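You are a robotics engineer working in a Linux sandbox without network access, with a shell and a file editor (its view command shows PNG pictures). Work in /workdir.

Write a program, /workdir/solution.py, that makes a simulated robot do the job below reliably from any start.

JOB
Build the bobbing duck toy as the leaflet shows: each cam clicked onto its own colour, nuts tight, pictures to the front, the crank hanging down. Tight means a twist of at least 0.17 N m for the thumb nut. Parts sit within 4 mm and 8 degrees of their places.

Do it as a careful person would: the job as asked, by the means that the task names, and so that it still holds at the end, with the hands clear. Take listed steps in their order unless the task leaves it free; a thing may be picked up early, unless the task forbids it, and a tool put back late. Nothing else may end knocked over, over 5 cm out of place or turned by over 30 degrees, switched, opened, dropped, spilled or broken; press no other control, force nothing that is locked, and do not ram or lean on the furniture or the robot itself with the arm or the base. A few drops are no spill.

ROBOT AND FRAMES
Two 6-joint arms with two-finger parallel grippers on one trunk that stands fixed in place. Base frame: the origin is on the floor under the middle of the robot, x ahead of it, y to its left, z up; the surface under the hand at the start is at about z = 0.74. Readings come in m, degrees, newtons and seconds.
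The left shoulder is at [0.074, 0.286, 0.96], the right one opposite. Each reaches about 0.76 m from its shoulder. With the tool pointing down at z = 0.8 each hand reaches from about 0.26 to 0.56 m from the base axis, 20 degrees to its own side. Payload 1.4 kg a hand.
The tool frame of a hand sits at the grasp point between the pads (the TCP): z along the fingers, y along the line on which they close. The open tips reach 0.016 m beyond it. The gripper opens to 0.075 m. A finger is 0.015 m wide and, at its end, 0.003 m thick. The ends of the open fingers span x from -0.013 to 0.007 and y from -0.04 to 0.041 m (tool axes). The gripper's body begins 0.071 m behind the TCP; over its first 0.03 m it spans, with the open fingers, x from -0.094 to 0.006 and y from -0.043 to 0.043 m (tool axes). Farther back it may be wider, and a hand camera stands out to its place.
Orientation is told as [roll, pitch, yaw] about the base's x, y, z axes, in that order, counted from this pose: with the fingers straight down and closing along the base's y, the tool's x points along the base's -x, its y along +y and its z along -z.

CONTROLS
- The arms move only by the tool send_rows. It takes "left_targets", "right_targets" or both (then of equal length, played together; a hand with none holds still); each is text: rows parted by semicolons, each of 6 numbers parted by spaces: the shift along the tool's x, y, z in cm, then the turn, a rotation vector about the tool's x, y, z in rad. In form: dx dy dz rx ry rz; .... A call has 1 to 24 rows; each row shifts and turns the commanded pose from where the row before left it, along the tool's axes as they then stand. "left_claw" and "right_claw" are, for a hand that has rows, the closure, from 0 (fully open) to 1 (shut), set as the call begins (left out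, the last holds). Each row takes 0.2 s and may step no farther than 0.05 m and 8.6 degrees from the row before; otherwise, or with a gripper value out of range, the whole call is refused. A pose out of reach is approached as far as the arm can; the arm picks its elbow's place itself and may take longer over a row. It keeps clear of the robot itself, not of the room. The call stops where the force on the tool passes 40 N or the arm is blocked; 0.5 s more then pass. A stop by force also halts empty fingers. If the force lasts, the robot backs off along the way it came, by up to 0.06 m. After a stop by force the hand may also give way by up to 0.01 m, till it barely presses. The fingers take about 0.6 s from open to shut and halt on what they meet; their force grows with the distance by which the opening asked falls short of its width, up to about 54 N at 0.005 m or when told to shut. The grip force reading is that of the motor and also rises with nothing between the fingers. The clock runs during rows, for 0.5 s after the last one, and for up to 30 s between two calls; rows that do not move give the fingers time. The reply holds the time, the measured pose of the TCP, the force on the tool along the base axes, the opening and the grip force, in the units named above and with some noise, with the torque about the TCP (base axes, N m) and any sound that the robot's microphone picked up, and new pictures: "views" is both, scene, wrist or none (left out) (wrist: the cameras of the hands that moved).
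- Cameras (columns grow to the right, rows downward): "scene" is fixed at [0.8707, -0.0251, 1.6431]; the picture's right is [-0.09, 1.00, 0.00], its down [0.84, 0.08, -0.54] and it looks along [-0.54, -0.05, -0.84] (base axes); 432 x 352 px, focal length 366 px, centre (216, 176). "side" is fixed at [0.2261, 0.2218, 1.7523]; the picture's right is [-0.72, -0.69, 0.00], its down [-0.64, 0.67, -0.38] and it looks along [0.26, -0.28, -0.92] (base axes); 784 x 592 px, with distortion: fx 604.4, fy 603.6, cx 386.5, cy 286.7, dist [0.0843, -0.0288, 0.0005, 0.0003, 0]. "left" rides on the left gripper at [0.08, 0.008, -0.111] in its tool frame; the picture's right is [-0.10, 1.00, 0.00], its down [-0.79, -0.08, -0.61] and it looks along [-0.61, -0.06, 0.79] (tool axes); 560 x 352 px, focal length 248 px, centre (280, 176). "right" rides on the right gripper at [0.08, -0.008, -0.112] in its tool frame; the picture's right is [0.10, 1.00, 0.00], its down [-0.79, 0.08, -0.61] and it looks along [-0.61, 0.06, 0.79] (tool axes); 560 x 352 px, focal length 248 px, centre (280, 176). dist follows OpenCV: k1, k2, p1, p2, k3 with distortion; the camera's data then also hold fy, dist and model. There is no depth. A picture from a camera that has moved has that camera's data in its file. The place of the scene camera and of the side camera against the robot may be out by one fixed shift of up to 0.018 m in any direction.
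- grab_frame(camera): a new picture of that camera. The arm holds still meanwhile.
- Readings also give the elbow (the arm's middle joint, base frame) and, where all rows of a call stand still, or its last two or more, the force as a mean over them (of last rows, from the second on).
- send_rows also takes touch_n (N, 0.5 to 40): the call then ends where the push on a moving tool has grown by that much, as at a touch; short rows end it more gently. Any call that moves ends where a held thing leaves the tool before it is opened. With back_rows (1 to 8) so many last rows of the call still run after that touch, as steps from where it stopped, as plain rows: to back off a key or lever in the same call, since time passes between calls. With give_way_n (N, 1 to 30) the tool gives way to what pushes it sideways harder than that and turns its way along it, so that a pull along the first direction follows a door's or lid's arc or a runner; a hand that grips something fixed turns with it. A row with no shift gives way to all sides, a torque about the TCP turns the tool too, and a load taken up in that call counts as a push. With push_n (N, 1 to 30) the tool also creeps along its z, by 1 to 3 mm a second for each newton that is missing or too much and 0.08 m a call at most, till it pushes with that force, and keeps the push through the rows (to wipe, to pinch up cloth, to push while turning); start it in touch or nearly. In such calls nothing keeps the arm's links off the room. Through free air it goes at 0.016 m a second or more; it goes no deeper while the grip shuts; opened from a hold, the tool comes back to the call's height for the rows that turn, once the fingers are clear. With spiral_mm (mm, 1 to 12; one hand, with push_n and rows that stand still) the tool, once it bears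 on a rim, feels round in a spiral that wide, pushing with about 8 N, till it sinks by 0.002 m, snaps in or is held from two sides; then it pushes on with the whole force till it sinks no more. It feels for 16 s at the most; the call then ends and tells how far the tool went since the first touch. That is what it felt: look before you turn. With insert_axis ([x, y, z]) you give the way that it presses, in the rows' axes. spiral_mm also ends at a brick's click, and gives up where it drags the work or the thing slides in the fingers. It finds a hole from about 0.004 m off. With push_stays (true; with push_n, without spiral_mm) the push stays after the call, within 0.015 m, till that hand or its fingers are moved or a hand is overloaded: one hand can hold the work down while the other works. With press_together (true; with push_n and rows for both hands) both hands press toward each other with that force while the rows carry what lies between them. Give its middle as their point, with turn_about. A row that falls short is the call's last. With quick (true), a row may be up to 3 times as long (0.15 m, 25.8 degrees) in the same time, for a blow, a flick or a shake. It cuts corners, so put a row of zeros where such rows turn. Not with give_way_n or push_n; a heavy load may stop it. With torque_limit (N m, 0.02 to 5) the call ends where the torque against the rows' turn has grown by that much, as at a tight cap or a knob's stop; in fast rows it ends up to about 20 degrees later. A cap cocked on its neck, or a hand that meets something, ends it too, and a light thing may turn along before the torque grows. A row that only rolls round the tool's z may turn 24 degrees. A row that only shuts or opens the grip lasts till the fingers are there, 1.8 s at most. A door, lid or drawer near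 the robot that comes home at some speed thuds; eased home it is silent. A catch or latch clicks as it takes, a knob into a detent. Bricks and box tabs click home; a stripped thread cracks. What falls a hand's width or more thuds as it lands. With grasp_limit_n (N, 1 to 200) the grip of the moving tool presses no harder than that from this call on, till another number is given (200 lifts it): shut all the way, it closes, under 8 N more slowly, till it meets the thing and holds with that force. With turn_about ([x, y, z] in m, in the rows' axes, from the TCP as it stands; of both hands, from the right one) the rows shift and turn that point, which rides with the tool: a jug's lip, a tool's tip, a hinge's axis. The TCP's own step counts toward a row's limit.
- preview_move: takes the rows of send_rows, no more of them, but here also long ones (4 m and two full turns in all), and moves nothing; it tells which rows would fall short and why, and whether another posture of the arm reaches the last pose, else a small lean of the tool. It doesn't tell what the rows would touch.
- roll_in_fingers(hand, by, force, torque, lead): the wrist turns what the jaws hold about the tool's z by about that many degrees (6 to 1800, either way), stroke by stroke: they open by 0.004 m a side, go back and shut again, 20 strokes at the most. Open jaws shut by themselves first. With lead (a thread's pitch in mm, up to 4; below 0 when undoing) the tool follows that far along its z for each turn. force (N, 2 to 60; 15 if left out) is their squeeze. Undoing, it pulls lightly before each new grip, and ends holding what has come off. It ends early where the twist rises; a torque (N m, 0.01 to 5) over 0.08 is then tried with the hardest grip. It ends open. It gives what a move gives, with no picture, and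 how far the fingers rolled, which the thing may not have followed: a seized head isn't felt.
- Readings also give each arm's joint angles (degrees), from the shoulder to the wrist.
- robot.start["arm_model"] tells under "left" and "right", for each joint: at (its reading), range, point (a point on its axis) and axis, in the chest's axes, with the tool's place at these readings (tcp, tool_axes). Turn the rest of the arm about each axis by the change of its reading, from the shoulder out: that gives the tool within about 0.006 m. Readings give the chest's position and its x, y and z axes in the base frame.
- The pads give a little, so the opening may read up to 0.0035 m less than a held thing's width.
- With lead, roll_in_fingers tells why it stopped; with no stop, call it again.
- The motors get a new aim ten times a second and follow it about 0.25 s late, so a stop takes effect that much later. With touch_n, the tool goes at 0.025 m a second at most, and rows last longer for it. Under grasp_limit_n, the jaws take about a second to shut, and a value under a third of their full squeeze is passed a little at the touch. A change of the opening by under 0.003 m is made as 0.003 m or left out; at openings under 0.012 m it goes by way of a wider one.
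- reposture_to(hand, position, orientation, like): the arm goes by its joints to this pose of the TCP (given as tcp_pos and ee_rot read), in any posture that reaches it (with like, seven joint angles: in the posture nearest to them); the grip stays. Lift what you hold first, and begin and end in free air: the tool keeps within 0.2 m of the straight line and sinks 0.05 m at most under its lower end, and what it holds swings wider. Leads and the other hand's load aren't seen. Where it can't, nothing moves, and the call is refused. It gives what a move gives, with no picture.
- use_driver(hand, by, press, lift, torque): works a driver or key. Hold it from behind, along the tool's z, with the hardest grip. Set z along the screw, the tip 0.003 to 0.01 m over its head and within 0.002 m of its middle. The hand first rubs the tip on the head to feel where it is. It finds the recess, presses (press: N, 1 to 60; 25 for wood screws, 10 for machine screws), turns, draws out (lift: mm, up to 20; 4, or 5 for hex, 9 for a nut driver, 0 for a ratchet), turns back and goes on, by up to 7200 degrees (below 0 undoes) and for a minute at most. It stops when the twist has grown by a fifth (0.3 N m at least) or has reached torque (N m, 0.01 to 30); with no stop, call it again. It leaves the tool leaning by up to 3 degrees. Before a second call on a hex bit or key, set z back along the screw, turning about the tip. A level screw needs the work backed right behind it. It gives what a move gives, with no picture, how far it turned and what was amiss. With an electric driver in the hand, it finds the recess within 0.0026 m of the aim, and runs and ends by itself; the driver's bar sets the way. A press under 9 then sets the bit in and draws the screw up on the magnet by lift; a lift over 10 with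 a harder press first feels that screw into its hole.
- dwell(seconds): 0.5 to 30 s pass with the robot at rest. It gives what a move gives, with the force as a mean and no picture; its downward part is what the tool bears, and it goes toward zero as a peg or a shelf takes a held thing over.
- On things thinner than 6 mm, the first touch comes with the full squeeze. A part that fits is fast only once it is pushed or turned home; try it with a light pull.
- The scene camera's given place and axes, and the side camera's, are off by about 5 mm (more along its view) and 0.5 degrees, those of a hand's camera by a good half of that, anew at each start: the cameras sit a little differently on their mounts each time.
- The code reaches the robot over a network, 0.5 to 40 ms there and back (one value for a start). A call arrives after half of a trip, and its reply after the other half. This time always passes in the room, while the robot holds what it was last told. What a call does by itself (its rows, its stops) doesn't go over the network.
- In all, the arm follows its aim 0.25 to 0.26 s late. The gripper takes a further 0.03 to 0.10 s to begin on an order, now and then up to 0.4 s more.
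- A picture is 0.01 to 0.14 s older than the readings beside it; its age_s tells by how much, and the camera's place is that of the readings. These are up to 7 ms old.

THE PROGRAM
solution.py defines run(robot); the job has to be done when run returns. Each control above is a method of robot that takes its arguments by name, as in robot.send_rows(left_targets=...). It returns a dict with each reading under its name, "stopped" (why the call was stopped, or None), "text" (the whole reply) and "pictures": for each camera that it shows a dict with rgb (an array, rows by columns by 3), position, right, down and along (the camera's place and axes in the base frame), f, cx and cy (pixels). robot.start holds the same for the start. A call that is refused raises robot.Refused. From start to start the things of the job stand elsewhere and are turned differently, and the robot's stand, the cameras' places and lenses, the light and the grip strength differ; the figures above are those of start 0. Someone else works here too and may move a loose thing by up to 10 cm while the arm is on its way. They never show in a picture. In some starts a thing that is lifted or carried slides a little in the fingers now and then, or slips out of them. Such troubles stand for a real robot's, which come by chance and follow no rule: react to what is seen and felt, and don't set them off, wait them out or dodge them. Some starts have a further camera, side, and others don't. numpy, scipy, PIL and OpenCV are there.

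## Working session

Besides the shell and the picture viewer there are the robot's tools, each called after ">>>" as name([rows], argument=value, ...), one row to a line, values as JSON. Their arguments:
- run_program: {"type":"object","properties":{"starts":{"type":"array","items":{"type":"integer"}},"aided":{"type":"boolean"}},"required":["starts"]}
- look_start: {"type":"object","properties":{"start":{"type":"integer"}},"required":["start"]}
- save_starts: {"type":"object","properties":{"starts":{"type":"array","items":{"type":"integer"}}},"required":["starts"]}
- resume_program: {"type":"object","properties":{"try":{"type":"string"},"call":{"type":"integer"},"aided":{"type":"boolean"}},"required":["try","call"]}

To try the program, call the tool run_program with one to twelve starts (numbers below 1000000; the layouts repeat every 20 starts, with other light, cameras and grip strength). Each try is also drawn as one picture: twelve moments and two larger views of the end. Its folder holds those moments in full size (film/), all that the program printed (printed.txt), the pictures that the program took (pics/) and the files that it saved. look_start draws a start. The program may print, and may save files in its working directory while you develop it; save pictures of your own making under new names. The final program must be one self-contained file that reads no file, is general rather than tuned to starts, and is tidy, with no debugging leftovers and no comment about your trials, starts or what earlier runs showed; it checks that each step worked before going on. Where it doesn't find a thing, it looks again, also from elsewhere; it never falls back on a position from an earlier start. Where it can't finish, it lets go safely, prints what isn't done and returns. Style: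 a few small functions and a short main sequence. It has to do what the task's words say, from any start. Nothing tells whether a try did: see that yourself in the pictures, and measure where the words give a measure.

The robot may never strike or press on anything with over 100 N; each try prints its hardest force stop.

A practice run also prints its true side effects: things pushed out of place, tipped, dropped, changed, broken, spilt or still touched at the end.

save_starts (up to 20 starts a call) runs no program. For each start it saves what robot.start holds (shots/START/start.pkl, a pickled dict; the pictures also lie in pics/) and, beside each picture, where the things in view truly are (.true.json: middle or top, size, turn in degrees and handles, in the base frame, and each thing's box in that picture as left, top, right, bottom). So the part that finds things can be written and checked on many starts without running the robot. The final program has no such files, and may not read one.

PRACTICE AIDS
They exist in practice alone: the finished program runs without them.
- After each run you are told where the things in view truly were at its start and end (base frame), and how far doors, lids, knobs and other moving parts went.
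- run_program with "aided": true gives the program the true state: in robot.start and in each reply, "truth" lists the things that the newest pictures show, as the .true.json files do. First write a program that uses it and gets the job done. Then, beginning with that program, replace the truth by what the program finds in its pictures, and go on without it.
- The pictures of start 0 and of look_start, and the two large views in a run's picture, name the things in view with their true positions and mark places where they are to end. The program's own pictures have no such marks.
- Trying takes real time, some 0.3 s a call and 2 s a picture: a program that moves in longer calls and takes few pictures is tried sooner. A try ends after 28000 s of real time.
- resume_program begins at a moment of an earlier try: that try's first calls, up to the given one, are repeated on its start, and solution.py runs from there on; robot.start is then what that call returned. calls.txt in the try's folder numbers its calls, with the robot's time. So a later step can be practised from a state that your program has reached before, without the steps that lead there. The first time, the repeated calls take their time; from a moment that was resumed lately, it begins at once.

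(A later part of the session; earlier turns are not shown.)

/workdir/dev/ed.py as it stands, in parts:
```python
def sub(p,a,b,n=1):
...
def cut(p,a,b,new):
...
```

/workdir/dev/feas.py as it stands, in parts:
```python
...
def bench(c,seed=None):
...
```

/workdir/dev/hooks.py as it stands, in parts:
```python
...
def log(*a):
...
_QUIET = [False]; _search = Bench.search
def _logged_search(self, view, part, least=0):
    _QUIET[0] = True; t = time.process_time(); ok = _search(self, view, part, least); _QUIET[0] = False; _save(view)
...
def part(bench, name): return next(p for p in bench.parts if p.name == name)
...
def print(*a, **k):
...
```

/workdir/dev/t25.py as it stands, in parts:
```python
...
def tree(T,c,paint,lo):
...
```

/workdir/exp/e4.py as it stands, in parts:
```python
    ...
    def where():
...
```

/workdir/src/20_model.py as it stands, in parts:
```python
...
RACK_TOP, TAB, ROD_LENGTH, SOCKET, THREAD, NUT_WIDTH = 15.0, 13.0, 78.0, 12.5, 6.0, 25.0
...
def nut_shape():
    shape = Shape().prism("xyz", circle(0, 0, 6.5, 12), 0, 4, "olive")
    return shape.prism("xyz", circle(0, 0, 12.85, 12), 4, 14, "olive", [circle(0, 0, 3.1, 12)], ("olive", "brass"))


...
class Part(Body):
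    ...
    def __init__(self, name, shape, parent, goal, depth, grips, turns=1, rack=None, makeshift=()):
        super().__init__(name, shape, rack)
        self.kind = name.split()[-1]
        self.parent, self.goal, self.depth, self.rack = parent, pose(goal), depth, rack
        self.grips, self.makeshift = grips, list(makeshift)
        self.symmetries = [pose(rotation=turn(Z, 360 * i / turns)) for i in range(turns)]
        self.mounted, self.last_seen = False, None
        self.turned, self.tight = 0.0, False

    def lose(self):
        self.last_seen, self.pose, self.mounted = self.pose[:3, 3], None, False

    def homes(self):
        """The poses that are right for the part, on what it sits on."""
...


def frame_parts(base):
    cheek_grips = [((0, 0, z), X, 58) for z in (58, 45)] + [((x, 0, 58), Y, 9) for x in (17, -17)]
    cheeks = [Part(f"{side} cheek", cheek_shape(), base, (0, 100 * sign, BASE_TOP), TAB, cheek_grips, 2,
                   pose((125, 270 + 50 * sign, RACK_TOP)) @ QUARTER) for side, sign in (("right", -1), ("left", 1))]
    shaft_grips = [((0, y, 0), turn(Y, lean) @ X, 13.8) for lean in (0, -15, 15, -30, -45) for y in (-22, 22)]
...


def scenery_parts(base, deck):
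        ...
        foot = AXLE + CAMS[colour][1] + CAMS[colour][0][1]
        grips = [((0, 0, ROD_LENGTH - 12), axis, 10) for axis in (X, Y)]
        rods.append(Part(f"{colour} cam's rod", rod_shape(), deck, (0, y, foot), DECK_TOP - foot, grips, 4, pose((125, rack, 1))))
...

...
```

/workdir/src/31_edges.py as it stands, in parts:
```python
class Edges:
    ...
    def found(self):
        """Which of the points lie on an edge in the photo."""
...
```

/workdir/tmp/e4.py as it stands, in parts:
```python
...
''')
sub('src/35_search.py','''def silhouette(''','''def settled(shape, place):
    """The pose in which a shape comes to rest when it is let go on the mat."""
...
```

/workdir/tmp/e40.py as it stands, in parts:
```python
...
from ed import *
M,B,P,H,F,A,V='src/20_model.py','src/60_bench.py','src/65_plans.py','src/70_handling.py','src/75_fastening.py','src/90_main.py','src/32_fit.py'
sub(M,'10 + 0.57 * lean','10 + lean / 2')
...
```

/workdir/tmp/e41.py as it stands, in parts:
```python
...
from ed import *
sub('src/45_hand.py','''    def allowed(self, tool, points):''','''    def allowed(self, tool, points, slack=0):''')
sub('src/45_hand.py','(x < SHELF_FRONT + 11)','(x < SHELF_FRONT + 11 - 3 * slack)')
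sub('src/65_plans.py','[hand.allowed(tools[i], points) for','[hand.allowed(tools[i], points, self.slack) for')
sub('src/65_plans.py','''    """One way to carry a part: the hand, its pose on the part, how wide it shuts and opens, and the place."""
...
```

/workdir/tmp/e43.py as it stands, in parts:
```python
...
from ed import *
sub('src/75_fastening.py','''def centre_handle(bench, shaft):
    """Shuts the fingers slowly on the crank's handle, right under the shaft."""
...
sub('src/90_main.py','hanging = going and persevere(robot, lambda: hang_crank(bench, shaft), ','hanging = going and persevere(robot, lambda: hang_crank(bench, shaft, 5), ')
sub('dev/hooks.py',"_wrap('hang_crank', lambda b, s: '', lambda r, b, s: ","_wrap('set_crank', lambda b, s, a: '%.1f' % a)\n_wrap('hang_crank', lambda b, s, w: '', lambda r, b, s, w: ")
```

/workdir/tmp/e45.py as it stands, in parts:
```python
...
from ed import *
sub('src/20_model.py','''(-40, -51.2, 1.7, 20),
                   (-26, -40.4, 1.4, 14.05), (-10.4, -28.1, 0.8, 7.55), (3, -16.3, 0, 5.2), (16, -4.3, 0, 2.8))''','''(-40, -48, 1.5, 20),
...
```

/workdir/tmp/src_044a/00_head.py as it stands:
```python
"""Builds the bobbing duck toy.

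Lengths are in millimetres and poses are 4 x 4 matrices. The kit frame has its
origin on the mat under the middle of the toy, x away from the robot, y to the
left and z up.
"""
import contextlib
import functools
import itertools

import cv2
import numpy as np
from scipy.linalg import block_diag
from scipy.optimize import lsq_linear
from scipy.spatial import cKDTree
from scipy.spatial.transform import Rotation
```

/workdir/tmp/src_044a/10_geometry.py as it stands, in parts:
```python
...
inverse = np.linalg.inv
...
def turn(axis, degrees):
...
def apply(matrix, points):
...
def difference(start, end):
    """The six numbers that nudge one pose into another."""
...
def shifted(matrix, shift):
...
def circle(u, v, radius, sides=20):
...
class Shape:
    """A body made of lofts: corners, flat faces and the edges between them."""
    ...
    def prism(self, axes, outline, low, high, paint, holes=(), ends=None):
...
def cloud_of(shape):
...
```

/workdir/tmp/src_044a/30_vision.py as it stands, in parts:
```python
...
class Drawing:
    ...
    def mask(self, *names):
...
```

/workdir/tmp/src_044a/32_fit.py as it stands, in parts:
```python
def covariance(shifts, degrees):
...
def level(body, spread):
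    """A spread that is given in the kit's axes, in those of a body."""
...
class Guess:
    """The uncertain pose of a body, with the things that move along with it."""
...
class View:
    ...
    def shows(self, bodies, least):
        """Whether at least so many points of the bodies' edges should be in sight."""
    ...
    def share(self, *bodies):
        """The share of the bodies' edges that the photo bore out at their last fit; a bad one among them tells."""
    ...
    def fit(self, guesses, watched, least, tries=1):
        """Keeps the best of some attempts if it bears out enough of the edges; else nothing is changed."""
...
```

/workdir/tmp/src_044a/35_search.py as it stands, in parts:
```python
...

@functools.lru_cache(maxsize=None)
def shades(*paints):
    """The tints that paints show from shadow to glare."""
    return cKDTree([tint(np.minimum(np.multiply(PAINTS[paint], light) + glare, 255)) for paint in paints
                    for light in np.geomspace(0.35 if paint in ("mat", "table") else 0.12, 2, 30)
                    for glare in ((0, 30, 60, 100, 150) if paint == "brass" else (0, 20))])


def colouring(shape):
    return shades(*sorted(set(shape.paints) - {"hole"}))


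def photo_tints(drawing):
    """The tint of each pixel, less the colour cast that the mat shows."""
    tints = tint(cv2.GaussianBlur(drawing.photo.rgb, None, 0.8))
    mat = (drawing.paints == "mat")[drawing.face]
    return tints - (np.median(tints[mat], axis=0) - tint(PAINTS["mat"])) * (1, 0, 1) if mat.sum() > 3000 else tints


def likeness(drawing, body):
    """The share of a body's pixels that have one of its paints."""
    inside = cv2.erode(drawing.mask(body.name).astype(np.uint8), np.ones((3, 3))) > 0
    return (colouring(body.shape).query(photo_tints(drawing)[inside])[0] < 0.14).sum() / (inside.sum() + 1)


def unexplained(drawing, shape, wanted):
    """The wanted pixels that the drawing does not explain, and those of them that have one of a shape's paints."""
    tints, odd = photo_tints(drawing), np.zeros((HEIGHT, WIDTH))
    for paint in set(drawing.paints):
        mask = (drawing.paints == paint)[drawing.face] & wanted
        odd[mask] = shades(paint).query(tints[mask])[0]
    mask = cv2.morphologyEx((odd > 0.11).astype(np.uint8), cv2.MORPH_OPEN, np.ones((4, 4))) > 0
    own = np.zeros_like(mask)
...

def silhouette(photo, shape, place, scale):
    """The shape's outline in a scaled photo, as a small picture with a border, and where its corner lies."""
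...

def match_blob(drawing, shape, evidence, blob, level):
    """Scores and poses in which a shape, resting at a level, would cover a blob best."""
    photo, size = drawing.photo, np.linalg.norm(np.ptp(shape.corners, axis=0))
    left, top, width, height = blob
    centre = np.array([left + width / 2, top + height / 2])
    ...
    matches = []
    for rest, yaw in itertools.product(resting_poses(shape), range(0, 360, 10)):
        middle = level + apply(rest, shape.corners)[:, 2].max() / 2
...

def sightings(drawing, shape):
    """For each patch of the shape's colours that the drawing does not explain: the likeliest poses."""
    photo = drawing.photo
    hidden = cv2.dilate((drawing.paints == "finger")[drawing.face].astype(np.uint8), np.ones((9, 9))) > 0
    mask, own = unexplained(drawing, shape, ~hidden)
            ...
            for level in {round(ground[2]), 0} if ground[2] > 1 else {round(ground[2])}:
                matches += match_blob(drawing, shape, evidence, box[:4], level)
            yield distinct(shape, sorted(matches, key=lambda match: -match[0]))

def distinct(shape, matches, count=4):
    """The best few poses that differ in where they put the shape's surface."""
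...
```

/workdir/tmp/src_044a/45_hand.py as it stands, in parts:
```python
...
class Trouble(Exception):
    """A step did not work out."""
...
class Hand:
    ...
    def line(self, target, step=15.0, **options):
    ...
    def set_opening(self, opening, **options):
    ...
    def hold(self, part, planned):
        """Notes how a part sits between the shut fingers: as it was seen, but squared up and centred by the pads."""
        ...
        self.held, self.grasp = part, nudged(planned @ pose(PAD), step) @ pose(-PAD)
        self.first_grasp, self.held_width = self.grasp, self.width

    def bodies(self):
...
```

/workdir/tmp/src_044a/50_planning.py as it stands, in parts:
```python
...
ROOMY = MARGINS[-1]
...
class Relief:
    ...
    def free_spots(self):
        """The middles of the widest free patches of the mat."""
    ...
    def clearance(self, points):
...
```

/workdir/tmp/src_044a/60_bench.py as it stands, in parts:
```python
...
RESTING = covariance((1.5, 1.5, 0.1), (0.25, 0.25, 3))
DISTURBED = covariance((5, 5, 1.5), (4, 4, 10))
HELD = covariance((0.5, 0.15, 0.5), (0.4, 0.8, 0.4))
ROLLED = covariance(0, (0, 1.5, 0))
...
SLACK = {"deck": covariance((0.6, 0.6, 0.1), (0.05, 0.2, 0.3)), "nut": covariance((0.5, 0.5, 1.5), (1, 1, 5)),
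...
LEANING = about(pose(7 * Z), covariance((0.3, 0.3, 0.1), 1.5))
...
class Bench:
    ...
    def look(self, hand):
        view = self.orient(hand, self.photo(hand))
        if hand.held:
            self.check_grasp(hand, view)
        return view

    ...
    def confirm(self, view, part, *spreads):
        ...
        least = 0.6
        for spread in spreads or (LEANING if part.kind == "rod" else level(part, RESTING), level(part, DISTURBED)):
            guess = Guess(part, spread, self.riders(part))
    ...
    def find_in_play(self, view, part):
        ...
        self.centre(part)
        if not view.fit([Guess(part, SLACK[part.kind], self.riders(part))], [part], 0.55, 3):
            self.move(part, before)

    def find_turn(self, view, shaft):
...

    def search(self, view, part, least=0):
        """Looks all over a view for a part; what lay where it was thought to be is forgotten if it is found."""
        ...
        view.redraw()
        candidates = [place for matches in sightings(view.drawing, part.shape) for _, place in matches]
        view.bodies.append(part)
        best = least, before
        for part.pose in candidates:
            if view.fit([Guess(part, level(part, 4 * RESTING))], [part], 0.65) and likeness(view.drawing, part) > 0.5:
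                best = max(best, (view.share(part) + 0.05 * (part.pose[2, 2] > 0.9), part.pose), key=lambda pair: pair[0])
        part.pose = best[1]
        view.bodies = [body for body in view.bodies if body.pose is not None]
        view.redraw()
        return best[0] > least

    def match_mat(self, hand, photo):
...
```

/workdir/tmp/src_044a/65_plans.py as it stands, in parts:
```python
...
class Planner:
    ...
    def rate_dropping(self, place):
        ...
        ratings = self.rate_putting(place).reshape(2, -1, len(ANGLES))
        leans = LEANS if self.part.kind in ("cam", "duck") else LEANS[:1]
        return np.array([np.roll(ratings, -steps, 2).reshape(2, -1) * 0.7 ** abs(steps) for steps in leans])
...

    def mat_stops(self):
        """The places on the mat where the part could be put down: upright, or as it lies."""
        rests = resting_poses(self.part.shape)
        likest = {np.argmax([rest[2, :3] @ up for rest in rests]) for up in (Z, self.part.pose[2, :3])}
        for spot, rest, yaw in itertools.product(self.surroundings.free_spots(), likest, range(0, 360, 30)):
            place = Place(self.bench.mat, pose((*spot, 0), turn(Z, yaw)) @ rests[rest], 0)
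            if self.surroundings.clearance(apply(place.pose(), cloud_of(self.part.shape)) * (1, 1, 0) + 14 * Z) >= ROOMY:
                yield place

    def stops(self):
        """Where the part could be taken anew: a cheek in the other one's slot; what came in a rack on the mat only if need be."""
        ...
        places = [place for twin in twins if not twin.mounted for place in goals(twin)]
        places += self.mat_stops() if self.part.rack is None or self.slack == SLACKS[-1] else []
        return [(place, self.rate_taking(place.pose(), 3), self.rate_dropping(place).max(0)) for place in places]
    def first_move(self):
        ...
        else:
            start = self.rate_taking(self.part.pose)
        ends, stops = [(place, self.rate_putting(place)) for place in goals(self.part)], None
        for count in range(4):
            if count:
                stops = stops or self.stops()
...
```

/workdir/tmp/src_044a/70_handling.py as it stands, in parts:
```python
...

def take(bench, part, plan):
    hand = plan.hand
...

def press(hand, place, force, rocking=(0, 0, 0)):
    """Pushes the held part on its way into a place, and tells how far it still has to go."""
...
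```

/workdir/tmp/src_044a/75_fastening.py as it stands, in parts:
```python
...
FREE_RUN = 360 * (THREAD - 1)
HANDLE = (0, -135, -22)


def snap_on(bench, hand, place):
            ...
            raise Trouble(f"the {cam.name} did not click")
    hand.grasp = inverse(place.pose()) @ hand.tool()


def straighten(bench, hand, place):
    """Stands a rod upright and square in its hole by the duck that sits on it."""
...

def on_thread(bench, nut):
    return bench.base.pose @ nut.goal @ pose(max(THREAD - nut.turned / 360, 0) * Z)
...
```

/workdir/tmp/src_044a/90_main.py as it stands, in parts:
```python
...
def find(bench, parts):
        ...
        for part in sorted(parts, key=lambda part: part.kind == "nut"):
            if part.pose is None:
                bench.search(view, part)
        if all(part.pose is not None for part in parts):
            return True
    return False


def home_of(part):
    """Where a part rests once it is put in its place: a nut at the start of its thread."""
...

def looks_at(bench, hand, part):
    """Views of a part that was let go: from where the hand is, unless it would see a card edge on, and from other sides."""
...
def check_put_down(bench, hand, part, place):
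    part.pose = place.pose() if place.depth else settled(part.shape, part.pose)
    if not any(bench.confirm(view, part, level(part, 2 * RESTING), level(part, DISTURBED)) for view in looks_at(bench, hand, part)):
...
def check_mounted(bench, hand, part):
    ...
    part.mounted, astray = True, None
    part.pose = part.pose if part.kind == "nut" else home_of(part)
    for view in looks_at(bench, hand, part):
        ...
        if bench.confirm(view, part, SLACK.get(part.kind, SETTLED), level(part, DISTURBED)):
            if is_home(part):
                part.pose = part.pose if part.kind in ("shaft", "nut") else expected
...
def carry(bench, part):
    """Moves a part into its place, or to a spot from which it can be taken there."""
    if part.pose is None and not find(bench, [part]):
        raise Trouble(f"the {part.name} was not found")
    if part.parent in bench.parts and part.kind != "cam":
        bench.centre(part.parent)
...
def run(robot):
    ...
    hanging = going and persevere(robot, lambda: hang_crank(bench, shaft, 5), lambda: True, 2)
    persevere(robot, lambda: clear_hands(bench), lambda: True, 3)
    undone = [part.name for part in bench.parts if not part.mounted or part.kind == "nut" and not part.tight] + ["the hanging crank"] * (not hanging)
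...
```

```bash
cd /workdir && grep -n "CHECKPOINT" runs/043_start43/log.txt | head -8; awk '/CHECKPOINT carry blue cam/{c++} c>=1 && c<=2' runs/043_start43/log.txt | cut -c1-170 | head -40
```

```text
12:[10 24] CHECKPOINT carry right cheek call 10
31:[33 75] CHECKPOINT carry left cheek call 33
49:[57 112] CHECKPOINT carry crank shaft call 57
67:[83 154] CHECKPOINT carry blue cam call 83
79:[90 194] CHECKPOINT carry blue cam call 90
93:[97 233] CHECKPOINT carry blue cam call 97
107:[105 272] CHECKPOINT carry blue cam call 105
117:[110 305] CHECKPOINT carry blue cam call 110
[83 154] CHECKPOINT carry blue cam call 83
[83 154] take blue cam right w38 lean 45 leeway 27
[87 190] LOOK 19 r (-1.0 -0.7 0.9 | -0.4 -0.4 -0.3) 0.97/362 0.95/174 0.98/55 base(-0.2 -0.9 -0.0 | 0.0 0.0 0.0) 
[87 190]    fit blue cam NO 0.58/7 (0.0 0.0 0.0 | 0.0 0.0 0.0) s0
[87 190]    fit blue cam ok 0.64/9 (-0.2 0.4 0.3 | 0.0 -0.3 0.1) s0
[87 190]    search blue cam none least 0.74 0.1s
[90 194] LOOK 20 r (0.4 0.0 0.0 | -0.0 -0.1 -0.0) 0.87/491 0.88/141  
[90 194]    fit blue cam NO 0.00/0 (0.0 0.0 0.0 | 0.0 0.0 0.0) s0
[90 194]    fit blue cam NO 0.00/0 (0.0 0.0 0.0 | 0.0 0.0 0.0) s0
[90 194]    search blue cam none least 0.00 0.1s
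[90 194] TROUBLE the blue cam is not where it was
[90 194] PRINT Trying again: the blue cam is not where it was.
[90 194] CHECKPOINT carry blue cam call 90
[92 200] LOOK 21 r (-0.5 -0.0 -2.0 | 0.0 0.3 0.0) 0.94/478 1.00/173  
[92 200]    search blue cam (63.7 -288.8 5.0 | 88.5 -19.5 -19.4) least 0.00 0.6s
[92 200] take blue cam right w38 lean 45 leeway 27
[95 230] LOOK 22 r (1.3 -0.3 1.5 | -0.0 -0.3 -0.1) 0.98/355 0.94/173 0.96/54 base(0.1 -0.5 -0.0 | 0.0 0.0 -0.0) 
[95 230]    fit blue cam ok 0.64/9 (-0.2 0.2 0.0 | 0.0 -0.0 0.1) s0
[95 230]    fit blue cam NO 0.67/10 (0.0 0.0 0.0 | 0.0 0.0 0.0) s0
[95 230]    search blue cam none least 0.77 0.2s
[97 233] LOOK 23 r (0.1 0.4 -0.3 | -0.0 0.0 0.0) 0.87/495 0.88/135  
[97 233]    fit blue cam NO 0.00/0 (0.0 0.0 0.0 | 0.0 0.0 0.0) s0
[97 233]    fit blue cam NO 0.00/0 (0.0 0.0 0.0 | 0.0 0.0 0.0) s0
[97 233]    search blue cam none least 0.00 0.1s
[97 233] TROUBLE the blue cam is not where it was
[97 233] PRINT Trying again: the blue cam is not where it was.
```

```bash
cd /workdir && python3 - <<'EOF'
import glob,re,collections
C=collections.defaultdict(list)
for f in glob.glob('runs/043_*/log.txt'):
    st=None
    for l in open(f):
        if re.search(r'\] take [a-z]',l): st='take'
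        elif '] take ->' in l: st='put'
        elif 'CHECKPOINT' in l: st=None
        m=re.search(r'fit (.*?) (ok|NO) ([\d.]+)/(\d+)',l)
        if m and st=='take': C[m[1].split()[-1]].append((int(m[4]),float(m[3]),m[2]))
for k,v in C.items(): v.sort(); print(k,len(v),v[:5],'lowshare',sorted((s,n) for n,s,o in v)[:4])
EOF
```

```text
cheek 50 [(125, 0.84, 'ok'), (130, 0.81, 'ok'), (136, 0.82, 'ok'), (136, 0.89, 'ok'), (148, 0.84, 'ok')] lowshare [(0.66, 166), (0.68, 163), (0.71, 181), (0.72, 183)]
shaft 20 [(161, 0.9, 'ok'), (162, 0.93, 'ok'), (165, 0.9, 'ok'), (165, 0.94, 'ok'), (168, 0.93, 'ok')] lowshare [(0.88, 214), (0.89, 206), (0.9, 161), (0.9, 165)]
cam 107 [(0, 0.0, 'NO'), (0, 0.0, 'NO'), (0, 0.0, 'NO'), (0, 0.0, 'NO'), (0, 0.0, 'NO')] lowshare [(0.0, 0), (0.0, 0), (0.0, 0), (0.0, 0)]
deck 23 [(306, 0.95, 'ok'), (359, 0.95, 'ok'), (372, 0.93, 'ok'), (382, 0.94, 'ok'), (383, 0.95, 'ok')] lowshare [(0.69, 511), (0.69, 513), (0.72, 473), (0.73, 477)]
nut 42 [(46, 0.88, 'ok'), (58, 0.89, 'ok'), (59, 0.83, 'ok'), (59, 0.89, 'ok'), (60, 0.91, 'ok')] lowshare [(0.75, 64), (0.78, 74), (0.8, 65), (0.8, 66)]
wave 35 [(105, 0.89, 'ok'), (117, 0.93, 'ok'), (119, 0.94, 'ok'), (124, 0.87, 'ok'), (124, 0.88, 'ok')] lowshare [(0.75, 129), (0.76, 132), (0.79, 130), (0.79, 195)]
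rod 54 [(44, 0.84, 'ok'), (46, 0.82, 'ok'), (46, 0.86, 'ok'), (47, 0.83, 'ok'), (47, 0.88, 'ok')] lowshare [(0.68, 58), (0.72, 56), (0.72, 60), (0.74, 56)]
duck 67 [(67, 0.81, 'NO'), (68, 0.81, 'ok'), (68, 0.82, 'ok'), (68, 0.89, 'ok'), (68, 0.9, 'ok')] lowshare [(0.0, 85), (0.22, 81), (0.6, 95), (0.65, 87)]
bulrush 34 [(37, 0.86, 'ok'), (40, 0.87, 'ok'), (41, 0.78, 'ok'), (42, 0.85, 'ok'), (43, 0.73, 'ok')] lowshare [(0.72, 45), (0.73, 43), (0.74, 52), (0.78, 41)]
frog 18 [(38, 0.84, 'ok'), (38, 0.84, 'ok'), (39, 0.82, 'NO'), (41, 0.87, 'ok'), (43, 0.81, 'ok')] lowshare [(0.76, 62), (0.76, 62), (0.78, 44), (0.78, 46)]
```

```bash
cd /workdir/dev && cat t39.py; python3 t39.py 43:50 | tail -22 | cut -c1-200
```

```text
from lk import *
# track ducks after mounting
run=sys.argv[1]
for f in sorted(glob.glob(rdir(run)+'/look/*.pkl')):
    d=pickle.load(open(f,'rb'))
    if not any('duck' in m for m in d['mounted']) and not any('duck' in s[0] for s in d['subjects']): continue
    ph,B=world(d); v=View(ph,list(B.values())); out=''
    for c in SEATS:
        k=c+" cam's duck"
        if k in B and k!=d['held'] and B[k].pose[2,3]>100:
            B[k].pose=B['base'].pose@B[k].goal; B[c+" cam's rod"].pose=B['base'].pose@B[c+" cam's rod"].goal; v.redraw()
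            if v.shows([B[k]],30) and v.fit([Guess(B[k],about(pose(-38*Z),covariance(.6,2.5)),[B[c+" cam's rod"]])],[B[k]],.55,4):
                p=apply(inverse(B['base'].pose@B[k].goal)@B[k].pose,(0,0,16))
                out+=' %s %5.1f %5.1f (%.2f/%d)'%(c,p[0],p[1],v.share(B[k]),len(v.found[B[k]]))
    if out: print(d['n'],d['call'],d['side'][0],d['held'],out)
115 760 r None  red  -2.2  -0.3 (0.79/66)
121 795 r None  red  -3.2  -1.6 (0.81/62) green  -0.3   2.0 (0.80/77)
125 811 r blue cam's duck  red  -3.4  -1.1 (0.70/55)
126 825 r None  red  -3.3  -1.1 (0.85/50) green  -2.1   2.2 (0.84/59) blue  -1.9   0.1 (0.84/71)
129 837 r right bulrush  blue  -1.7   0.6 (0.84/91)
130 839 r right bulrush  blue  -1.4   1.3 (0.86/88)
131 853 r None  red  -3.6  -0.3 (0.90/76) green  -2.2   2.7 (0.89/50)
134 866 l left bulrush  red  -4.0   0.3 (0.84/119)
135 868 l left bulrush  red  -4.3   0.5 (0.92/121)
136 882 l None  green  -2.1   2.4 (0.82/39) blue  -3.7   1.5 (0.91/72)
139 894 l card frog  red  -4.0   0.1 (0.86/185) green  -1.8   3.0 (0.88/163) blue  -2.3   2.2 (0.72/42)
140 896 l card frog  red  -4.1   0.0 (0.73/102) green  -1.8   2.9 (0.83/82)
```

```bash
cd /workdir/dev && for s in 40 41 44 47 48 49 55; do python3 t39.py 43:$s > ../tmp/d$s.txt & if (( s % 2 )); then wait; fi; done; wait; python3 - <<'EOF'
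import re
for s in (40,41,44,47,48,49,55):
    T={}
    for l in open('/workdir/tmp/d%d.txt'%s):
        for c,x,y,sh,n in re.findall(r'(red|green|blue) +(-?[\d.]+) +(-?[\d.]+) \(([\d.]+)/(\d+)',l):
            if float(sh)>.74: T.setdefault(c,[]).append((float(x),float(y)))
    print(s,' | '.join('%s first %s last %s'%(c,v[0],v[-1]) for c,v in T.items()))
EOF
```

```text
40 red first (-1.2, -0.5) last (-2.9, 1.0) | green first (-0.9, -1.1) last (-1.6, 0.0) | blue first (-1.2, -1.1) last (-3.3, 0.9)
41 red first (1.7, -1.6) last (-5.7, -0.4) | green first (-2.1, -0.1) last (-3.6, -0.0) | blue first (2.8, -1.1) last (1.4, 1.2)
44 red first (-3.0, -0.8) last (-3.2, 0.2) | green first (-0.8, -1.0) last (1.6, 0.5) | blue first (2.0, -0.8) last (1.2, 1.8)
47 red first (-1.7, -1.1) last (-2.4, -0.5) | green first (-1.1, -0.9) last (-1.2, 0.1) | blue first (-1.2, 0.8) last (-2.8, 2.4)
48 red first (-1.8, -1.7) last (-4.7, -0.9) | green first (-1.8, -1.4) last (-3.4, -0.2) | blue first (-1.2, -1.0) last (-2.3, 1.8)
49 red first (-2.4, -0.5) last (-3.9, 0.6) | green first (-2.1, -0.5) last (-2.5, 0.3) | blue first (-1.6, -1.0) last (-2.3, 1.6)
55 red first (-1.8, -1.0) last (-3.0, 0.4) | green first (-1.6, -0.0) last (-2.6, -0.6) | blue first (-1.5, -1.0) last (-2.4, -0.7)
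```

```bash
cd /workdir && cat > tmp/e46.py <<'EOF'
import sys; sys.path.insert(0,'/workdir/dev')
from ed import *
sub('src/60_bench.py','HELD = covariance((0.5, 0.15, 0.5)','HELD = covariance((0.5, 0.25, 0.5)')
# a grip that came to nothing is avoided
sub('src/20_model.py','''        self.mounted, self.last_seen = False, None
''','''        self.mounted, self.last_seen, self.vain_tries = False, None, []
''')
cut('src/70_handling.py','def take(bench','def press(','''def grip(bench, part, plan):
    """Shuts the fingers on a part, having made sure, where it is in sight, that it lies as it was thought to."""
    hand = plan.hand

    def watch(view):
        if part.mounted:
            bench.find_in_play(view, part)
        elif view.shows([part], 25):
            if not bench.confirm(view, part):
                if not bench.search(view, part):
                    part.lose(plan.grasp)
                raise Trouble(f"the {part.name} is not where it was")
            if part.rack is None and view.share(part) < 0.85 and bench.search(view, part, view.share(part) + 0.1):
                raise Trouble(f"the {part.name} lies otherwise than it seemed to")

    hand.set_opening(plan.opening)
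    approach(bench, hand, lambda: part.pose @ plan.grasp, watch, 5)
    hand.line(part.pose @ plan.grasp, 3)
    close_in(hand, part.pose @ plan.grasp)
    hand.set_opening(0)
    if not max(plan.width - 4.5, 0.3) < hand.width < plan.width + 2:
        hand.set_opening(plan.opening)
        part.lose(plan.grasp)
        raise Trouble(f"the {part.name} was missed")
    hand.hold(part, plan.grasp)


def take(bench, part, plan):
    grip(bench, part, plan)
    plan.hand.line(shifted(plan.hand.tool(), 22 * Z), 5)


''')
sub('src/45_hand.py','''        self.first_grasp, self.held_width = self.grasp, self.width
''','''        self.first_grasp, self.held_width, self.heard = self.grasp, self.width, ""
        part.vain_tries = []
''')
sub('src/20_model.py','''    def lose(self):
        self.last_seen''','''    def lose(self, grasp=None):
        """Forgets where the part is, and notes the way in which a hand has come at it in vain."""
        self.vain_tries += [] if grasp is None else [self.pose @ grasp]
        self.last_seen''')
sub('src/65_plans.py','''            start = self.rate_taking(self.part.pose)
''','''            start = self.rate_taking(self.part.pose)
            for tool in self.part.vain_tries:
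                start *= np.where(np.einsum("nij,ij->n", (self.part.pose @ self.grasps)[:, :3, :3], tool[:3, :3]) > 2.7, 0.5, 1)
''')
# faces
sub('src/20_model.py','''    shape = Shape().prism("xyz", circle(0, 0, 6.5, 12), 0, 4, "olive")
    return shape.prism("xyz", circle(0, 0, 12.85, 12), 4, 14, "olive", [circle(0, 0, 3.1, 12)], ("olive", "brass"))''',
'''    shape = Shape().prism("xyz", circle(0, 0, 6.5, 12), 0, 4, "olive", [circle(0, 0, 3.1, 12)], ("brass", "brass"))
    return shape.prism("xyz", circle(0, 0, 12.85, 12), 4, 14, "olive", [circle(0, 0, 3.1, 12)], ("brass", "brass"))''')
cut('src/35_search.py','def likeness(','def unexplained(','''def likeness(drawing, body):
    """The share of a body's pixels that have one of its paints."""
    inside = cv2.erode(drawing.mask(body.name).astype(np.uint8), np.ones((3, 3))) > 0
    return (colouring(body.shape).query(photo_tints(drawing)[inside])[0] < 0.14).sum() / (inside.sum() + 1)


def face_likeness(drawing, body):
    """The share of a body's pixels that have the very paint that is drawn there."""
    inside, tints, paints = drawing.mask(body.name), photo_tints(drawing), drawing.paints[drawing.face]
    return sum((shades(paint).query(tints[inside & (paints == paint)])[0] < 0.11).sum() for paint in set(paints[inside])) / (inside.sum() + 1)


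''')
cut('src/35_search.py','def distinct(',None,'''def distinct(shape, matches, count=5):
    """The best few poses that differ in where they put the shape's surface, or in the paints that face up."""
    kept, seen = [], []
    for score, place in matches[:40]:
        points, paints = apply(place, cloud_of(shape)), set(np.compress(shape.normals @ place[2, :3] > 0.9, shape.paints))
        novel = all(paints != others or tree.query(points)[0].max() > 4 for tree, others in seen)
        if score > 0.6 * matches[0][0] > 0 and len(kept) < count and novel:
            kept.append((score, place))
            seen.append((cKDTree(points), paints))
    return kept
''')
sub('src/60_bench.py','''        best = least, before
        for part.pose in candidates:
            if view.fit([Guess(part, level(part, 4 * RESTING))], [part], 0.65) and likeness(view.drawing, part) > 0.5:
                best = max(best, (view.share(part) + 0.05 * (part.pose[2, 2] > 0.9), part.pose), key=lambda pair: pair[0])
        part.pose = best[1]
''','''        found = []
        for part.pose in candidates:
            if view.fit([Guess(part, level(part, 4 * RESTING))], [part], least) and likeness(view.drawing, part) > 0.5:
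                found.append((view.share(part) + 0.3 * face_likeness(view.drawing, part) + 0.05 * (part.pose[2, 2] > 0.9), part.pose))
        part.pose = max(found, key=lambda pair: pair[0])[1] if found else before
''')
sub('src/60_bench.py','def search(self, view, part, least=0):','def search(self, view, part, least=0.65):')
sub('src/60_bench.py','        return best[0] > least\n','        return bool(found)\n')
sub('dev/hooks.py','def _logged_search(self, view, part, least=0):','def _logged_search(self, view, part, least=0.65):')
# ducks
cut('src/75_fastening.py','def straighten(','def on_thread(','''def straighten(bench, hand, place, aside=DUCK_AIM):
    """Stands a rod upright and square in its hole by the duck that sits on it."""
    bench.centre(place.body)
    hand.line(place.pose(place.height(hand.held) - 1, place.body.pose[:2, :2].T @ aside) @ hand.grasp, 2)


def duck_offset(bench, duck):
    """How far a duck has leant away from its place, within the play of its rod."""
    bench.centre(duck.parent)
    for view in close_views(bench, duck):
        if view.shows([duck], 50) and bench.find_in_play(view, duck):
            return apply(inverse(bench.base.pose @ duck.goal) @ duck.pose, DUCK_MIDDLE)[:2]
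    raise Trouble(f"the {duck.name} is not seen in its place")


def true_up(bench, duck):
    """Straightens a duck again for as long as it leans too far."""
    for attempt in range(3):
        offset = duck_offset(bench, duck)
        if np.linalg.norm(offset) < 2.8 + 0.4 * attempt:
            return
        plan = Planner(bench, duck).plan()
        if plan.last and attempt < 2:
            grip(bench, duck, plan)
            straighten(bench, plan.hand, plan.place, np.clip(-0.4 * offset, -2, 2))
            let_go(bench, plan.hand)
    raise Trouble(f"the {duck.name} leans")


''')
sub('src/75_fastening.py','HANDLE = (0, -135, -22)\n','HANDLE = (0, -135, -22)\nDUCK_MIDDLE, DUCK_AIM = (0, 0, 16), (2.0, 0)\n')
sub('src/60_bench.py','''        if not view.fit([Guess(part, SLACK[part.kind], self.riders(part))], [part], 0.55, 3):
            self.move(part, before)
''','''        found = view.fit([Guess(part, SLACK[part.kind], self.riders(part))], [part], 0.55, 3)
        if not found:
            self.move(part, before)
        return found
''')
EOF
python3 tmp/e46.py; grep -n "def views" -B6 src/90_main.py | head -12; grep -n "close_views\|views(" src/*.py
```

```text
2-
3-SURVEY = [(x, side * y, 0) for side in (-1, 1)
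4-          for x, y in ((-140, 270), (-50, 270), (-140, 170), (-140, 340), (-60, 350), (0, 120), (-100, 20), (10, 0), (60, 270))]
5-FAILURES = (Trouble, np.linalg.LinAlgError)
6-
7-
8:def views(bench, points, headings=(0,), leans=(5, 25), offset=(50, 0, 130)):
src/75_fastening.py:33:    for view in close_views(bench, duck):
src/75_fastening.py:113:    for view in views(bench, [apply(shaft.pose, HANDLE)], (70, 40, 100, 0), (25, 10, 40), (10, 0, 90)):
src/90_main.py:8:def views(bench, points, headings=(0,), leans=(5, 25), offset=(50, 0, 130)):
src/90_main.py:20:def close_views(bench, part):
src/90_main.py:22:    return views(bench, [apply(part.pose, cloud_of(part.shape).mean(0))], (0, 40, -40), (25, 10, 40), (10, 0, 90))
src/90_main.py:28:    for view in itertools.chain(views(bench, hints, (0, 60, -60)), views(bench, SURVEY)):
src/90_main.py:51:    return itertools.chain([] if part.kind in CARDS else [bench.look(hand)], close_views(bench, part))
```

```bash
cd /workdir && cat src/00_head.py | tail -12; cat > tmp/e47.py <<'EOF'
import sys; sys.path.insert(0,'/workdir/dev')
from ed import *
cut('src/35_search.py','@functools.lru_cache(maxsize=None)\ndef resting_poses','def silhouette(','''@functools.lru_cache(maxsize=None)
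def resting_poses(part):
    """The ways in which a part can lie on a level top, with its middle over the origin."""
    poses, corners = [], part.shape.corners - part.middle
    compass = np.array(circle(0, 0, 1)).T
    for up in [Z, *-ConvexHull(corners).equations[:, :3]]:
        rotation = Rotation.align_vectors([Z], [up])[0].as_matrix()
        x, y, z = rotation @ corners.T
        steady = (np.c_[x, y][z < z.min() + 0.1] @ compass).max(0).min() > -0.22 * z.min()
        if steady and all(rest[2, :3] @ symmetry[:3, :3] @ up < 0.9 for rest in poses for symmetry in part.symmetries):
            poses.append(pose(-z.min() * Z, rotation) @ pose(-part.middle))
    return poses


def settled(part):
    """The pose in which a part comes to rest when it is let go on the mat."""
    rests = [rest @ symmetry for rest in resting_poses(part) for symmetry in part.symmetries]
    rest = max(rests, key=lambda rest: rest[2, :3] @ part.pose[2, :3])
    swing = Rotation.align_vectors([Z], [part.pose[:3, :3] @ rest[2, :3]])[0].as_matrix()
    return pose((*apply(part.pose, part.middle)[:2], apply(rest, part.middle)[2]), swing @ part.pose[:3, :3]) @ pose(-part.middle)


''')
sub('src/35_search.py','''def match_blob(drawing, shape, evidence, blob, level):
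    """Scores and poses in which a shape, resting at a level, would cover a blob best."""
    photo, size = drawing.photo, np.linalg.norm(np.ptp(shape.corners, axis=0))
''','''def match_blob(drawing, part, evidence, blob, level):
    """Scores and poses in which a part, resting at a level, would cover a blob best."""
    photo, shape, size = drawing.photo, part.shape, np.linalg.norm(np.ptp(part.shape.corners, axis=0))
''')
sub('src/35_search.py','resting_poses(shape), range','resting_poses(part), range')
sub('src/35_search.py','''def sightings(drawing, shape):
    """For each patch of the shape's colours that the drawing does not explain: the likeliest poses."""
    photo = drawing.photo
''','''def sightings(drawing, part):
    """For each patch of a part's colours that the drawing does not explain: the likeliest poses."""
    photo, shape = drawing.photo, part.shape
''')
sub('src/35_search.py','match_blob(drawing, shape, evidence, box','match_blob(drawing, part, evidence, box')
sub('src/60_bench.py','sightings(view.drawing, part.shape)','sightings(view.drawing, part)')
sub('src/90_main.py','settled(part.shape, part.pose)','settled(part)')
sub('src/90_main.py','apply(part.pose, cloud_of(part.shape).mean(0))','apply(part.pose, part.middle)')
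sub('src/20_model.py','''        self.kind = name.split()[-1]
''','''        self.kind, self.middle = name.split()[-1], cloud_of(shape).mean(0)
''')
sub('src/00_head.py','import cKDTree','import ConvexHull, cKDTree')
EOF
python3 tmp/e47.py; cd dev; cat > /tmp/v.py <<'EOF'
import sys; sys.path.insert(0,'/workdir/dev')
from feas import *
np.set_printoptions(precision=2)
b,B=bench((400,0))
for p in b.parts: print(p.name,p.middle.round(1),[ (r[2,:3].round(2)+0).tolist() for r in resting_poses(p)])
EOF
python3 /tmp/v.py
```

```text
left and z up.
"""
import contextlib
import functools
import itertools

import cv2
import numpy as np
from scipy.linalg import block_diag
from scipy.optimize import lsq_linear
from scipy.spatial import cKDTree
from scipy.spatial.transform import Rotation
right cheek [ 0.   0.  32.1] [[0.0, 1.0, 0.0]]
left cheek [ 0.   0.  32.1] [[0.0, 1.0, 0.0]]
crank shaft [  0.  -20.8  -3.1] [[0.99, -0.02, 0.16], [0.2, 0.0, -0.98], [-1.0, 0.0, 0.0]]
blue cam [ 0.  -0.  -3.4] [[0.0, 0.0, 1.0], [0.0, 1.0, 0.0]]
green cam [ 0.  -0.   2.1] [[0.0, 0.0, 1.0], [0.0, 1.0, 0.0]]
red cam [ 0. -0.  7.] [[0.0, 0.0, 1.0], [0.0, 1.0, 0.0]]
pond deck [ 0.8 -0.2  8. ] [[0.0, 0.0, 1.0], [1.0, 0.0, 0.0], [-1.0, 0.0, 0.0], [0.0, 0.0, -1.0]]
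left nut [-0.  -0.   6.9] [[0.0, 0.0, 1.0], [0.97, 0.26, 0.0], [0.0, 0.0, -1.0]]
right nut [-0.  -0.   6.9] [[0.0, 0.0, 1.0], [0.97, 0.26, 0.0], [0.0, 0.0, -1.0]]
teal wave [ 0.  -0.   6.1] [[1.0, 0.0, 0.0], [-1.0, 0.0, 0.0]]
navy wave [ 0. -0. 12.] [[1.0, 0.0, 0.0], [-1.0, 0.0, 0.0]]
red cam's rod [ 0.  0. 39.] [[0.0, 1.0, 0.0]]
green cam's rod [ 0.  0. 39.] [[0.0, 1.0, 0.0]]
blue cam's rod [ 0.  0. 39.] [[0.0, 1.0, 0.0]]
red cam's duck [ 0.   3.3 15.5] [[0.0, 0.0, 1.0], [0.0, -0.93, 0.37], [0.0, 0.98, 0.21], [0.0, 0.39, -0.92], [-1.0, 0.0, 0.0], [1.0, 0.0, 0.0]]
green cam's duck [ 0.   3.3 15.5] [[0.0, 0.0, 1.0], [0.0, -0.93, 0.37], [0.0, 0.98, 0.21], [0.0, 0.39, -0.92], [-1.0, 0.0, 0.0], [1.0, 0.0, 0.0]]
blue cam's duck [ 0.   3.3 15.5] [[0.0, 0.0, 1.0], [0.0, -0.93, 0.37], [0.0, 0.98, 0.21], [0.0, 0.39, -0.92], [-1.0, 0.0, 0.0], [1.0, 0.0, 0.0]]
right bulrush [ 0.   0.  33.5] [[1.0, 0.0, 0.0], [-1.0, 0.0, 0.0]]
left bulrush [ 0.   0.  33.5] [[1.0, 0.0, 0.0], [-1.0, 0.0, 0.0]]
card frog [ 0.  -0.   9.3] [[1.0, 0.0, 0.0], [-1.0, 0.0, 0.0]]
```

```bash
cd /workdir && cat > tmp/e48.py <<'EOF'
import sys; sys.path.insert(0,'/workdir/dev')
from ed import *
sub('src/35_search.py','''    for up in [Z, *-ConvexHull(corners).equations[:, :3]]:
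''','''    for *down, _ in sorted(ConvexHull(corners).equations, key=lambda plane: -plane[3]):
        up = np.negative(down)
''')
sub('src/35_search.py','> -0.22 * z.min()','> -0.24 * z.min()')
sub('src/20_model.py','''    def homes(self):''','''    def is_loose(self):
        return self.rack is None or self.pose[2, 2] < 0.9

    def home(self):
        """Where the part rests once it is put in its place: a nut at the start of its thread."""
        return self.parent.pose @ self.homes()[0] @ pose(THREAD * Z * (self.kind == "nut"))

    def is_home(self):
        """Whether the part sits in its place, where the shaft and the nuts may turn."""
        misses = np.array([difference(self.home(), self.pose @ symmetry) for symmetry in self.symmetries])
        misses[:, 4:] *= (self.kind != "shaft", self.kind != "nut")
        return ((np.linalg.norm(misses[:, :3], axis=1) < 3.8) & (np.degrees(np.linalg.norm(misses[:, 3:], axis=1)) < 7)).any()

    def homes(self):''')
cut('src/90_main.py','def home_of(','def looks_at(','')
sub('src/90_main.py','else home_of(part)','else part.home()')
sub('src/90_main.py','if is_home(part):','if part.is_home():')
sub('src/90_main.py','''    if part.pose is None and not find(bench, [part]):
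        raise Trouble(f"the {part.name} was not found")
''','''    if part.pose is None:
        if not find(bench, [part]):
            raise Trouble(f"the {part.name} was not found")
        part.mounted = part.is_home() and (part.tight or part.kind != "cam")
        if part.mounted:
            return
''')
sub('src/75_fastening.py','''    hand.grasp = inverse(place.pose()) @ hand.tool()
''','''    hand.grasp, cam.tight = inverse(place.pose()) @ hand.tool(), True
''')
sub('src/60_bench.py','''        view.bodies.append(part)
''','''        candidates += [] if part.rack is None else [part.rack]
        candidates += [part.home()] if part.parent in (self.base, *self.mounted()) else []
        view.bodies.append(part)
''')
sub('src/60_bench.py','(LEANING if part.kind == "rod" else','(LEANING if part.kind == "rod" and not part.is_loose() else')
sub('src/70_handling.py','if part.rack is None and view.share','if part.is_loose() and view.share')
cut('src/65_plans.py','    def mat_stops(','    def stops(','''    def mat_stops(self):
        """The places on the mat where the part could be put down squarely, and no less upright than it is."""
        rests = [rest for rest in resting_poses(self.part) if abs(rest[2, 2] - round(rest[2, 2])) < 0.01 < rest[2, 2] - self.part.pose[2, 2] + 0.7]
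        for spot, rest, yaw in itertools.product(self.surroundings.free_spots(), rests, range(0, 360, 30)):
            place = Place(self.bench.mat, pose((*spot, 0), turn(Z, yaw)) @ rest, 0)
            if self.surroundings.clearance(apply(place.pose(), cloud_of(self.part.shape)) * (1, 1, 0) + 14 * Z) >= ROOMY:
                yield place

''')
sub('src/65_plans.py','if self.part.rack is None or self.slack','if self.part.is_loose() or self.slack')
sub('src/65_plans.py','if self.part.kind in ("cam", "duck") else','if self.part.kind in ("cam", "duck", "nut") else')
sub('src/20_model.py','''[((x, 0, 58), Y, 9) for x in (17, -17)]
''','''[((x, 0, 58), Y, 9) for x in (17, -17)]
    cheek_grips += [((0, y, 58), X, 58) for y in (3, -3)]
''')
sub('src/20_model.py','''[((0, 0, ROD_LENGTH - 12), axis, 10) for axis in (X, Y)]''','''[((*side, ROD_LENGTH - 12), axis, 10) for side in ((0, 0),) for axis in (X, Y)]
        grips += [((0, y, ROD_LENGTH - 12), X, 10) for y in (3, -3)] + [((x, 0, ROD_LENGTH - 12), Y, 10) for x in (3, -3)]''')
sub('src/90_main.py','''        if hand.held:
            set_down(bench, hand)
''','''        if hand.held:
            (let_go if hand.held.mounted else set_down)(bench, hand)
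''')
sub('src/90_main.py','''    persevere(robot, lambda: clear_hands''','''    for duck in (part for part in bench.parts if going and part.kind == "duck"):
        persevere(robot, lambda: true_up(bench, duck) if duck.mounted else carry(bench, duck), lambda: duck.tight, 3)
    persevere(robot, lambda: clear_hands''')
sub('src/75_fastening.py','''        if np.linalg.norm(offset) < 2.8 + 0.4 * attempt:
            return
''','''        duck.tight = np.linalg.norm(offset) < 2.8 + 0.4 * attempt
        if duck.tight:
            return
''')
EOF
python3 tmp/e48.py; cd dev; python3 /tmp/v.py | awk 'NR==1||NR==3||NR==4||NR==7||NR==8||NR==12||NR==15'; cat > mcd.py <<'EOF'
"""mcd.py A B kinds: planner on dropped parts"""
from feas import *
C=[(359,-110),(359,-60),(359,-10),(359,40),(359,90),(409,-60),(409,-10),(409,40),(459,-60),(459,-10)]
a,b_=int(sys.argv[1]),int(sys.argv[2])
for kind in sys.argv[3:]:
    kind,_,which=kind.partition(':'); out=[]; t0=time.time()
    for seed in range(a,b_):
        rng=np.random.default_rng(seed); c=np.array(C[seed%10])+rng.normal(size=2)*2; b,B=bench(c,seed)
        ps=[p for p in b.parts if p.kind==kind]; p=ps[rng.integers(len(ps))]
        for q in b.parts[:b.parts.index(p)]: q.pose=q.goal; q.mounted=True
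        start=p.pose[:2,3]; R=b.relief(p); rests=resting_poses(p); rest=rests[int(which)] if which else rests[rng.integers(len(rests))]
        for k in range(3000):
            t=rng.random(); xy=start*t+p.goal[:2,3]*(1-t)+rng.normal(size=2)*35
            p.pose=pose((*xy,0),turn(Z,rng.random()*360))@rest
            if abs(xy[0]+10)<170 and R.clearance(apply(p.pose,cloud_of(p.shape))*(1,1,0)+5*Z)>=2: break
        tag='%d,%d '%tuple(xy)
        for k in range(5):
            P=Planner(b,p)
            try: pl=P.plan()
            except Trouble: tag+='NONE'; break
            tag+=pl.hand.side[0]+('%g'%P.slack if P.slack else '')
            if pl.last: break
            p.pose=pl.place.pose()
            if not pl.place.depth: p.pose=settled(p)
        out.append(tag)
    print(kind,which,'%.0fs'%(time.time()-t0),' | '.join(out),flush=True)
EOF
(timeout 550 python3 mcd.py 0 10 cheek > ../tmp/m1.txt 2>&1 & timeout 550 python3 mcd.py 0 10 rod > ../tmp/m2.txt 2>&1; wait; cat ../tmp/m1.txt ../tmp/m2.txt)
```

```text
right cheek [ 0.   0.  32.1] [[0.0, 1.0, 0.0]]
crank shaft [  0.  -20.8  -3.1] [[-1.0, 0.0, 0.0], [1.0, 0.0, 0.0], [0.2, 0.0, -0.98]]
blue cam [ 0.  -0.  -3.4] [[0.0, 1.0, 0.0], [0.0, 0.0, 1.0]]
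pond deck [ 0.8 -0.2  8. ] [[0.0, 0.0, 1.0], [0.0, 0.0, -1.0], [-1.0, 0.0, 0.0], [1.0, 0.0, 0.0]]
left nut [-0.  -0.   6.9] [[0.0, 0.0, 1.0], [0.0, 0.0, -1.0], [0.26, 0.97, 0.0]]
red cam's rod [ 0.  0. 39.] [[0.0, 1.0, 0.0]]
red cam's duck [ 0.   3.3 15.5] [[-1.0, 0.0, 0.0], [1.0, 0.0, 0.0], [0.0, 0.39, -0.92], [0.0, -0.93, 0.37], [0.0, 0.0, 1.0], [0.0, 0.98, 0.21]]
cheek  38s -6,-18 NONE | 76,87 NONE | 133,245 NONE | 80,76 NONE | 101,420 l | 79,3 NONE | 143,405 l | 59,171 NONE | 78,32 NONE | 77,8 NONE
rod  83s 66,-185 r | 27,-271 rr | 61,-181 rr | 56,-110 NONE | 70,-163 r | 75,-73 rr | 2,-156 NONE | 59,-275 rr | 101,-26 rr | 100,-219 NONE
```

```bash
cd /workdir/dev; cat ../src/40_kinematics.py | sed -n 1,30p; cat > /tmp/v.py <<'EOF'
import sys; sys.path.insert(0,'/workdir/dev')
from feas import *
C=[(359,-110),(359,-10),(359,90),(409,-60),(459,-60)]
for c in C:
  b,B=bench(c)
  for nm in ('right cheek','left cheek'):
    p=B[nm]; rack=p.pose; P=Planner(b,p,[((0,3,58),X,58)])
    def angs(r): 
        r=r.reshape(2,2,2,len(ANGLES)).max(2)
        return ' '.join('%s%s[%s]'%('lr'[h],'+-'[s],(lambda a:'%d..%d'%(min(a),max(a)))([(a+180)%360-180 for a,v in zip(ANGLES,r[h,s]) if v>0])) for h in range(2) for s in range(2) if r[h,s].max()>0)
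    print(c,nm[0],'put',angs(np.max([P.rate_putting(g) for g in goals(p)],axis=0)),'| rack',angs(np.max([P.rate_putting(Place(b.mat,rack@s,TAB)) for s in p.symmetries],axis=0)),end=' | ')
    print('pick',angs(np.max([P.rate_taking(pose((0,190,0),turn(Z,y))@resting_poses(p)[0]) for y in range(0,360,30)],axis=0)))
    p.pose=p.goal; p.mounted=True
EOF
python3 /tmp/v.py
```

```text
# ---------------------------------------------------------------- kinematics

POINTING_DOWN = np.diag([-1.0, 1.0, -1.0])
UPPER_ARM, FOREARM, FOREARM_BEND = 264.0, np.hypot(245, 60), np.arctan2(60, 245)
WRIST_LINK, WRIST_IN_TOOL = 74.1, np.array([-44.0, 0.0, -166.2])
LOWER_LIMITS = np.radians([-140, -85, 34, -85, -85, -115])
UPPER_LIMITS = np.radians([140, 115, 172, 85, 85, 115])
ROW_UNITS, ROW_RESOLUTION = np.repeat([10.0, 1.0], 3), np.repeat([100, 10000], 3)
SIDE = {"left": 1, "right": -1}


def arm_root(hand):
    return np.array([60.0, 300.0 * SIDE[hand], 960.0])


def forward(hand, joints):
    """The tool's pose in the base frame, and its six-by-six Jacobian."""
    links = ((0, 0, 0), (20, 0, 0), (0, 0, UPPER_ARM), (245, 0, 60), (0, 0, -WRIST_LINK), (0, 0, 0))
    angles = joints - np.radians([0, 0, 90, 90, 0, 0])
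    frame, points, axes = pose(arm_root(hand)), [], []
    for link, axis, angle in zip(links, (Z, Y, Y, Y, X, Z), angles):
        frame = frame @ pose(link, turn(axis, np.degrees(angle)))
        points.append(frame[:3, 3])
        axes.append(frame[:3, :3] @ axis)
    tool = frame @ pose(rotation=POINTING_DOWN) @ pose(-WRIST_IN_TOOL)
    return tool, np.r_[np.cross(axes, tool[:3, 3] - points).T, np.transpose(axes)]


def joints_for(hand, tool):
    """The joint angles for one pose of the tool or for many; a stretched elbow where it is out of reach."""
(359, -110) r put l+[-35..-35] l-[-40..-35] r+[-60..60] r-[-60..60] | rack l+[-60..0] l-[-60..0] r+[-60..-35] r-[-60..-40] | pick l+[-130..-80] l-[55..110] r+[-130..-95] r-[50..105]
(359, -110) l put l+[-60..10] l-[-60..10] r+[-35..15] r-[-40..15] | rack l+[-60..5] l-[-60..5] | pick l+[-130..-80] l-[55..110] r+[-130..-95] r-[50..105]
(359, -10) r put l+[-35..-10] l-[-40..-15] r+[-60..60] r-[-60..60] | rack l+[-60..5] l-[-60..0] | pick l+[-130..-80] l-[50..110] r+[-130..-125] r-[50..75]
(359, -10) l put l+[-60..60] l-[-60..60] r+[-35..-5] r-[-40..-10] | rack l+[-60..5] l-[-60..5] | pick l+[-130..-80] l-[50..110] r+[-130..-125] r-[50..75]
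(359, 90) r put l+[-35..10] l-[-40..10] r+[-60..15] r-[-60..15] | rack l+[-60..5] l-[-60..0] | pick l+[-130..-80] l-[50..110] r-[50..55]
(359, 90) l put l+[-60..60] l-[-60..60] r+[-35..-30] r-[-40..-30] | rack l+[-60..5] l-[-60..5] | pick l+[-130..-80] l-[50..110] r-[50..55]
(409, -60) r put l+[-35..-30] l-[-40..-30] r+[-60..60] r-[-60..60] | rack l+[-60..-10] l-[-60..-10] r+[-60..-60] r-[-60..-60] | pick l+[-130..-80] l-[50..110] r+[-130..-120] r-[50..75]
(409, -60) l put l+[-60..55] l-[-60..60] r+[-35..-5] r-[-40..-5] | rack l+[-60..-5] l-[-60..-5] | pick l+[-130..-80] l-[50..110] r+[-130..-120] r-[50..75]
(459, -60) r put l-[-40..-40] r+[-60..60] r-[-60..60] | rack l+[-60..-20] l-[-60..-20] | pick l+[-130..-80] l-[50..110] r+[-130..-130] r-[50..70]
(459, -60) l put l+[-60..60] l-[-60..60] r+[-35..-15] r-[-40..-20] | rack l+[-60..-15] l-[-60..-15] | pick l+[-130..-80] l-[50..110] r+[-130..-130] r-[50..70]
```

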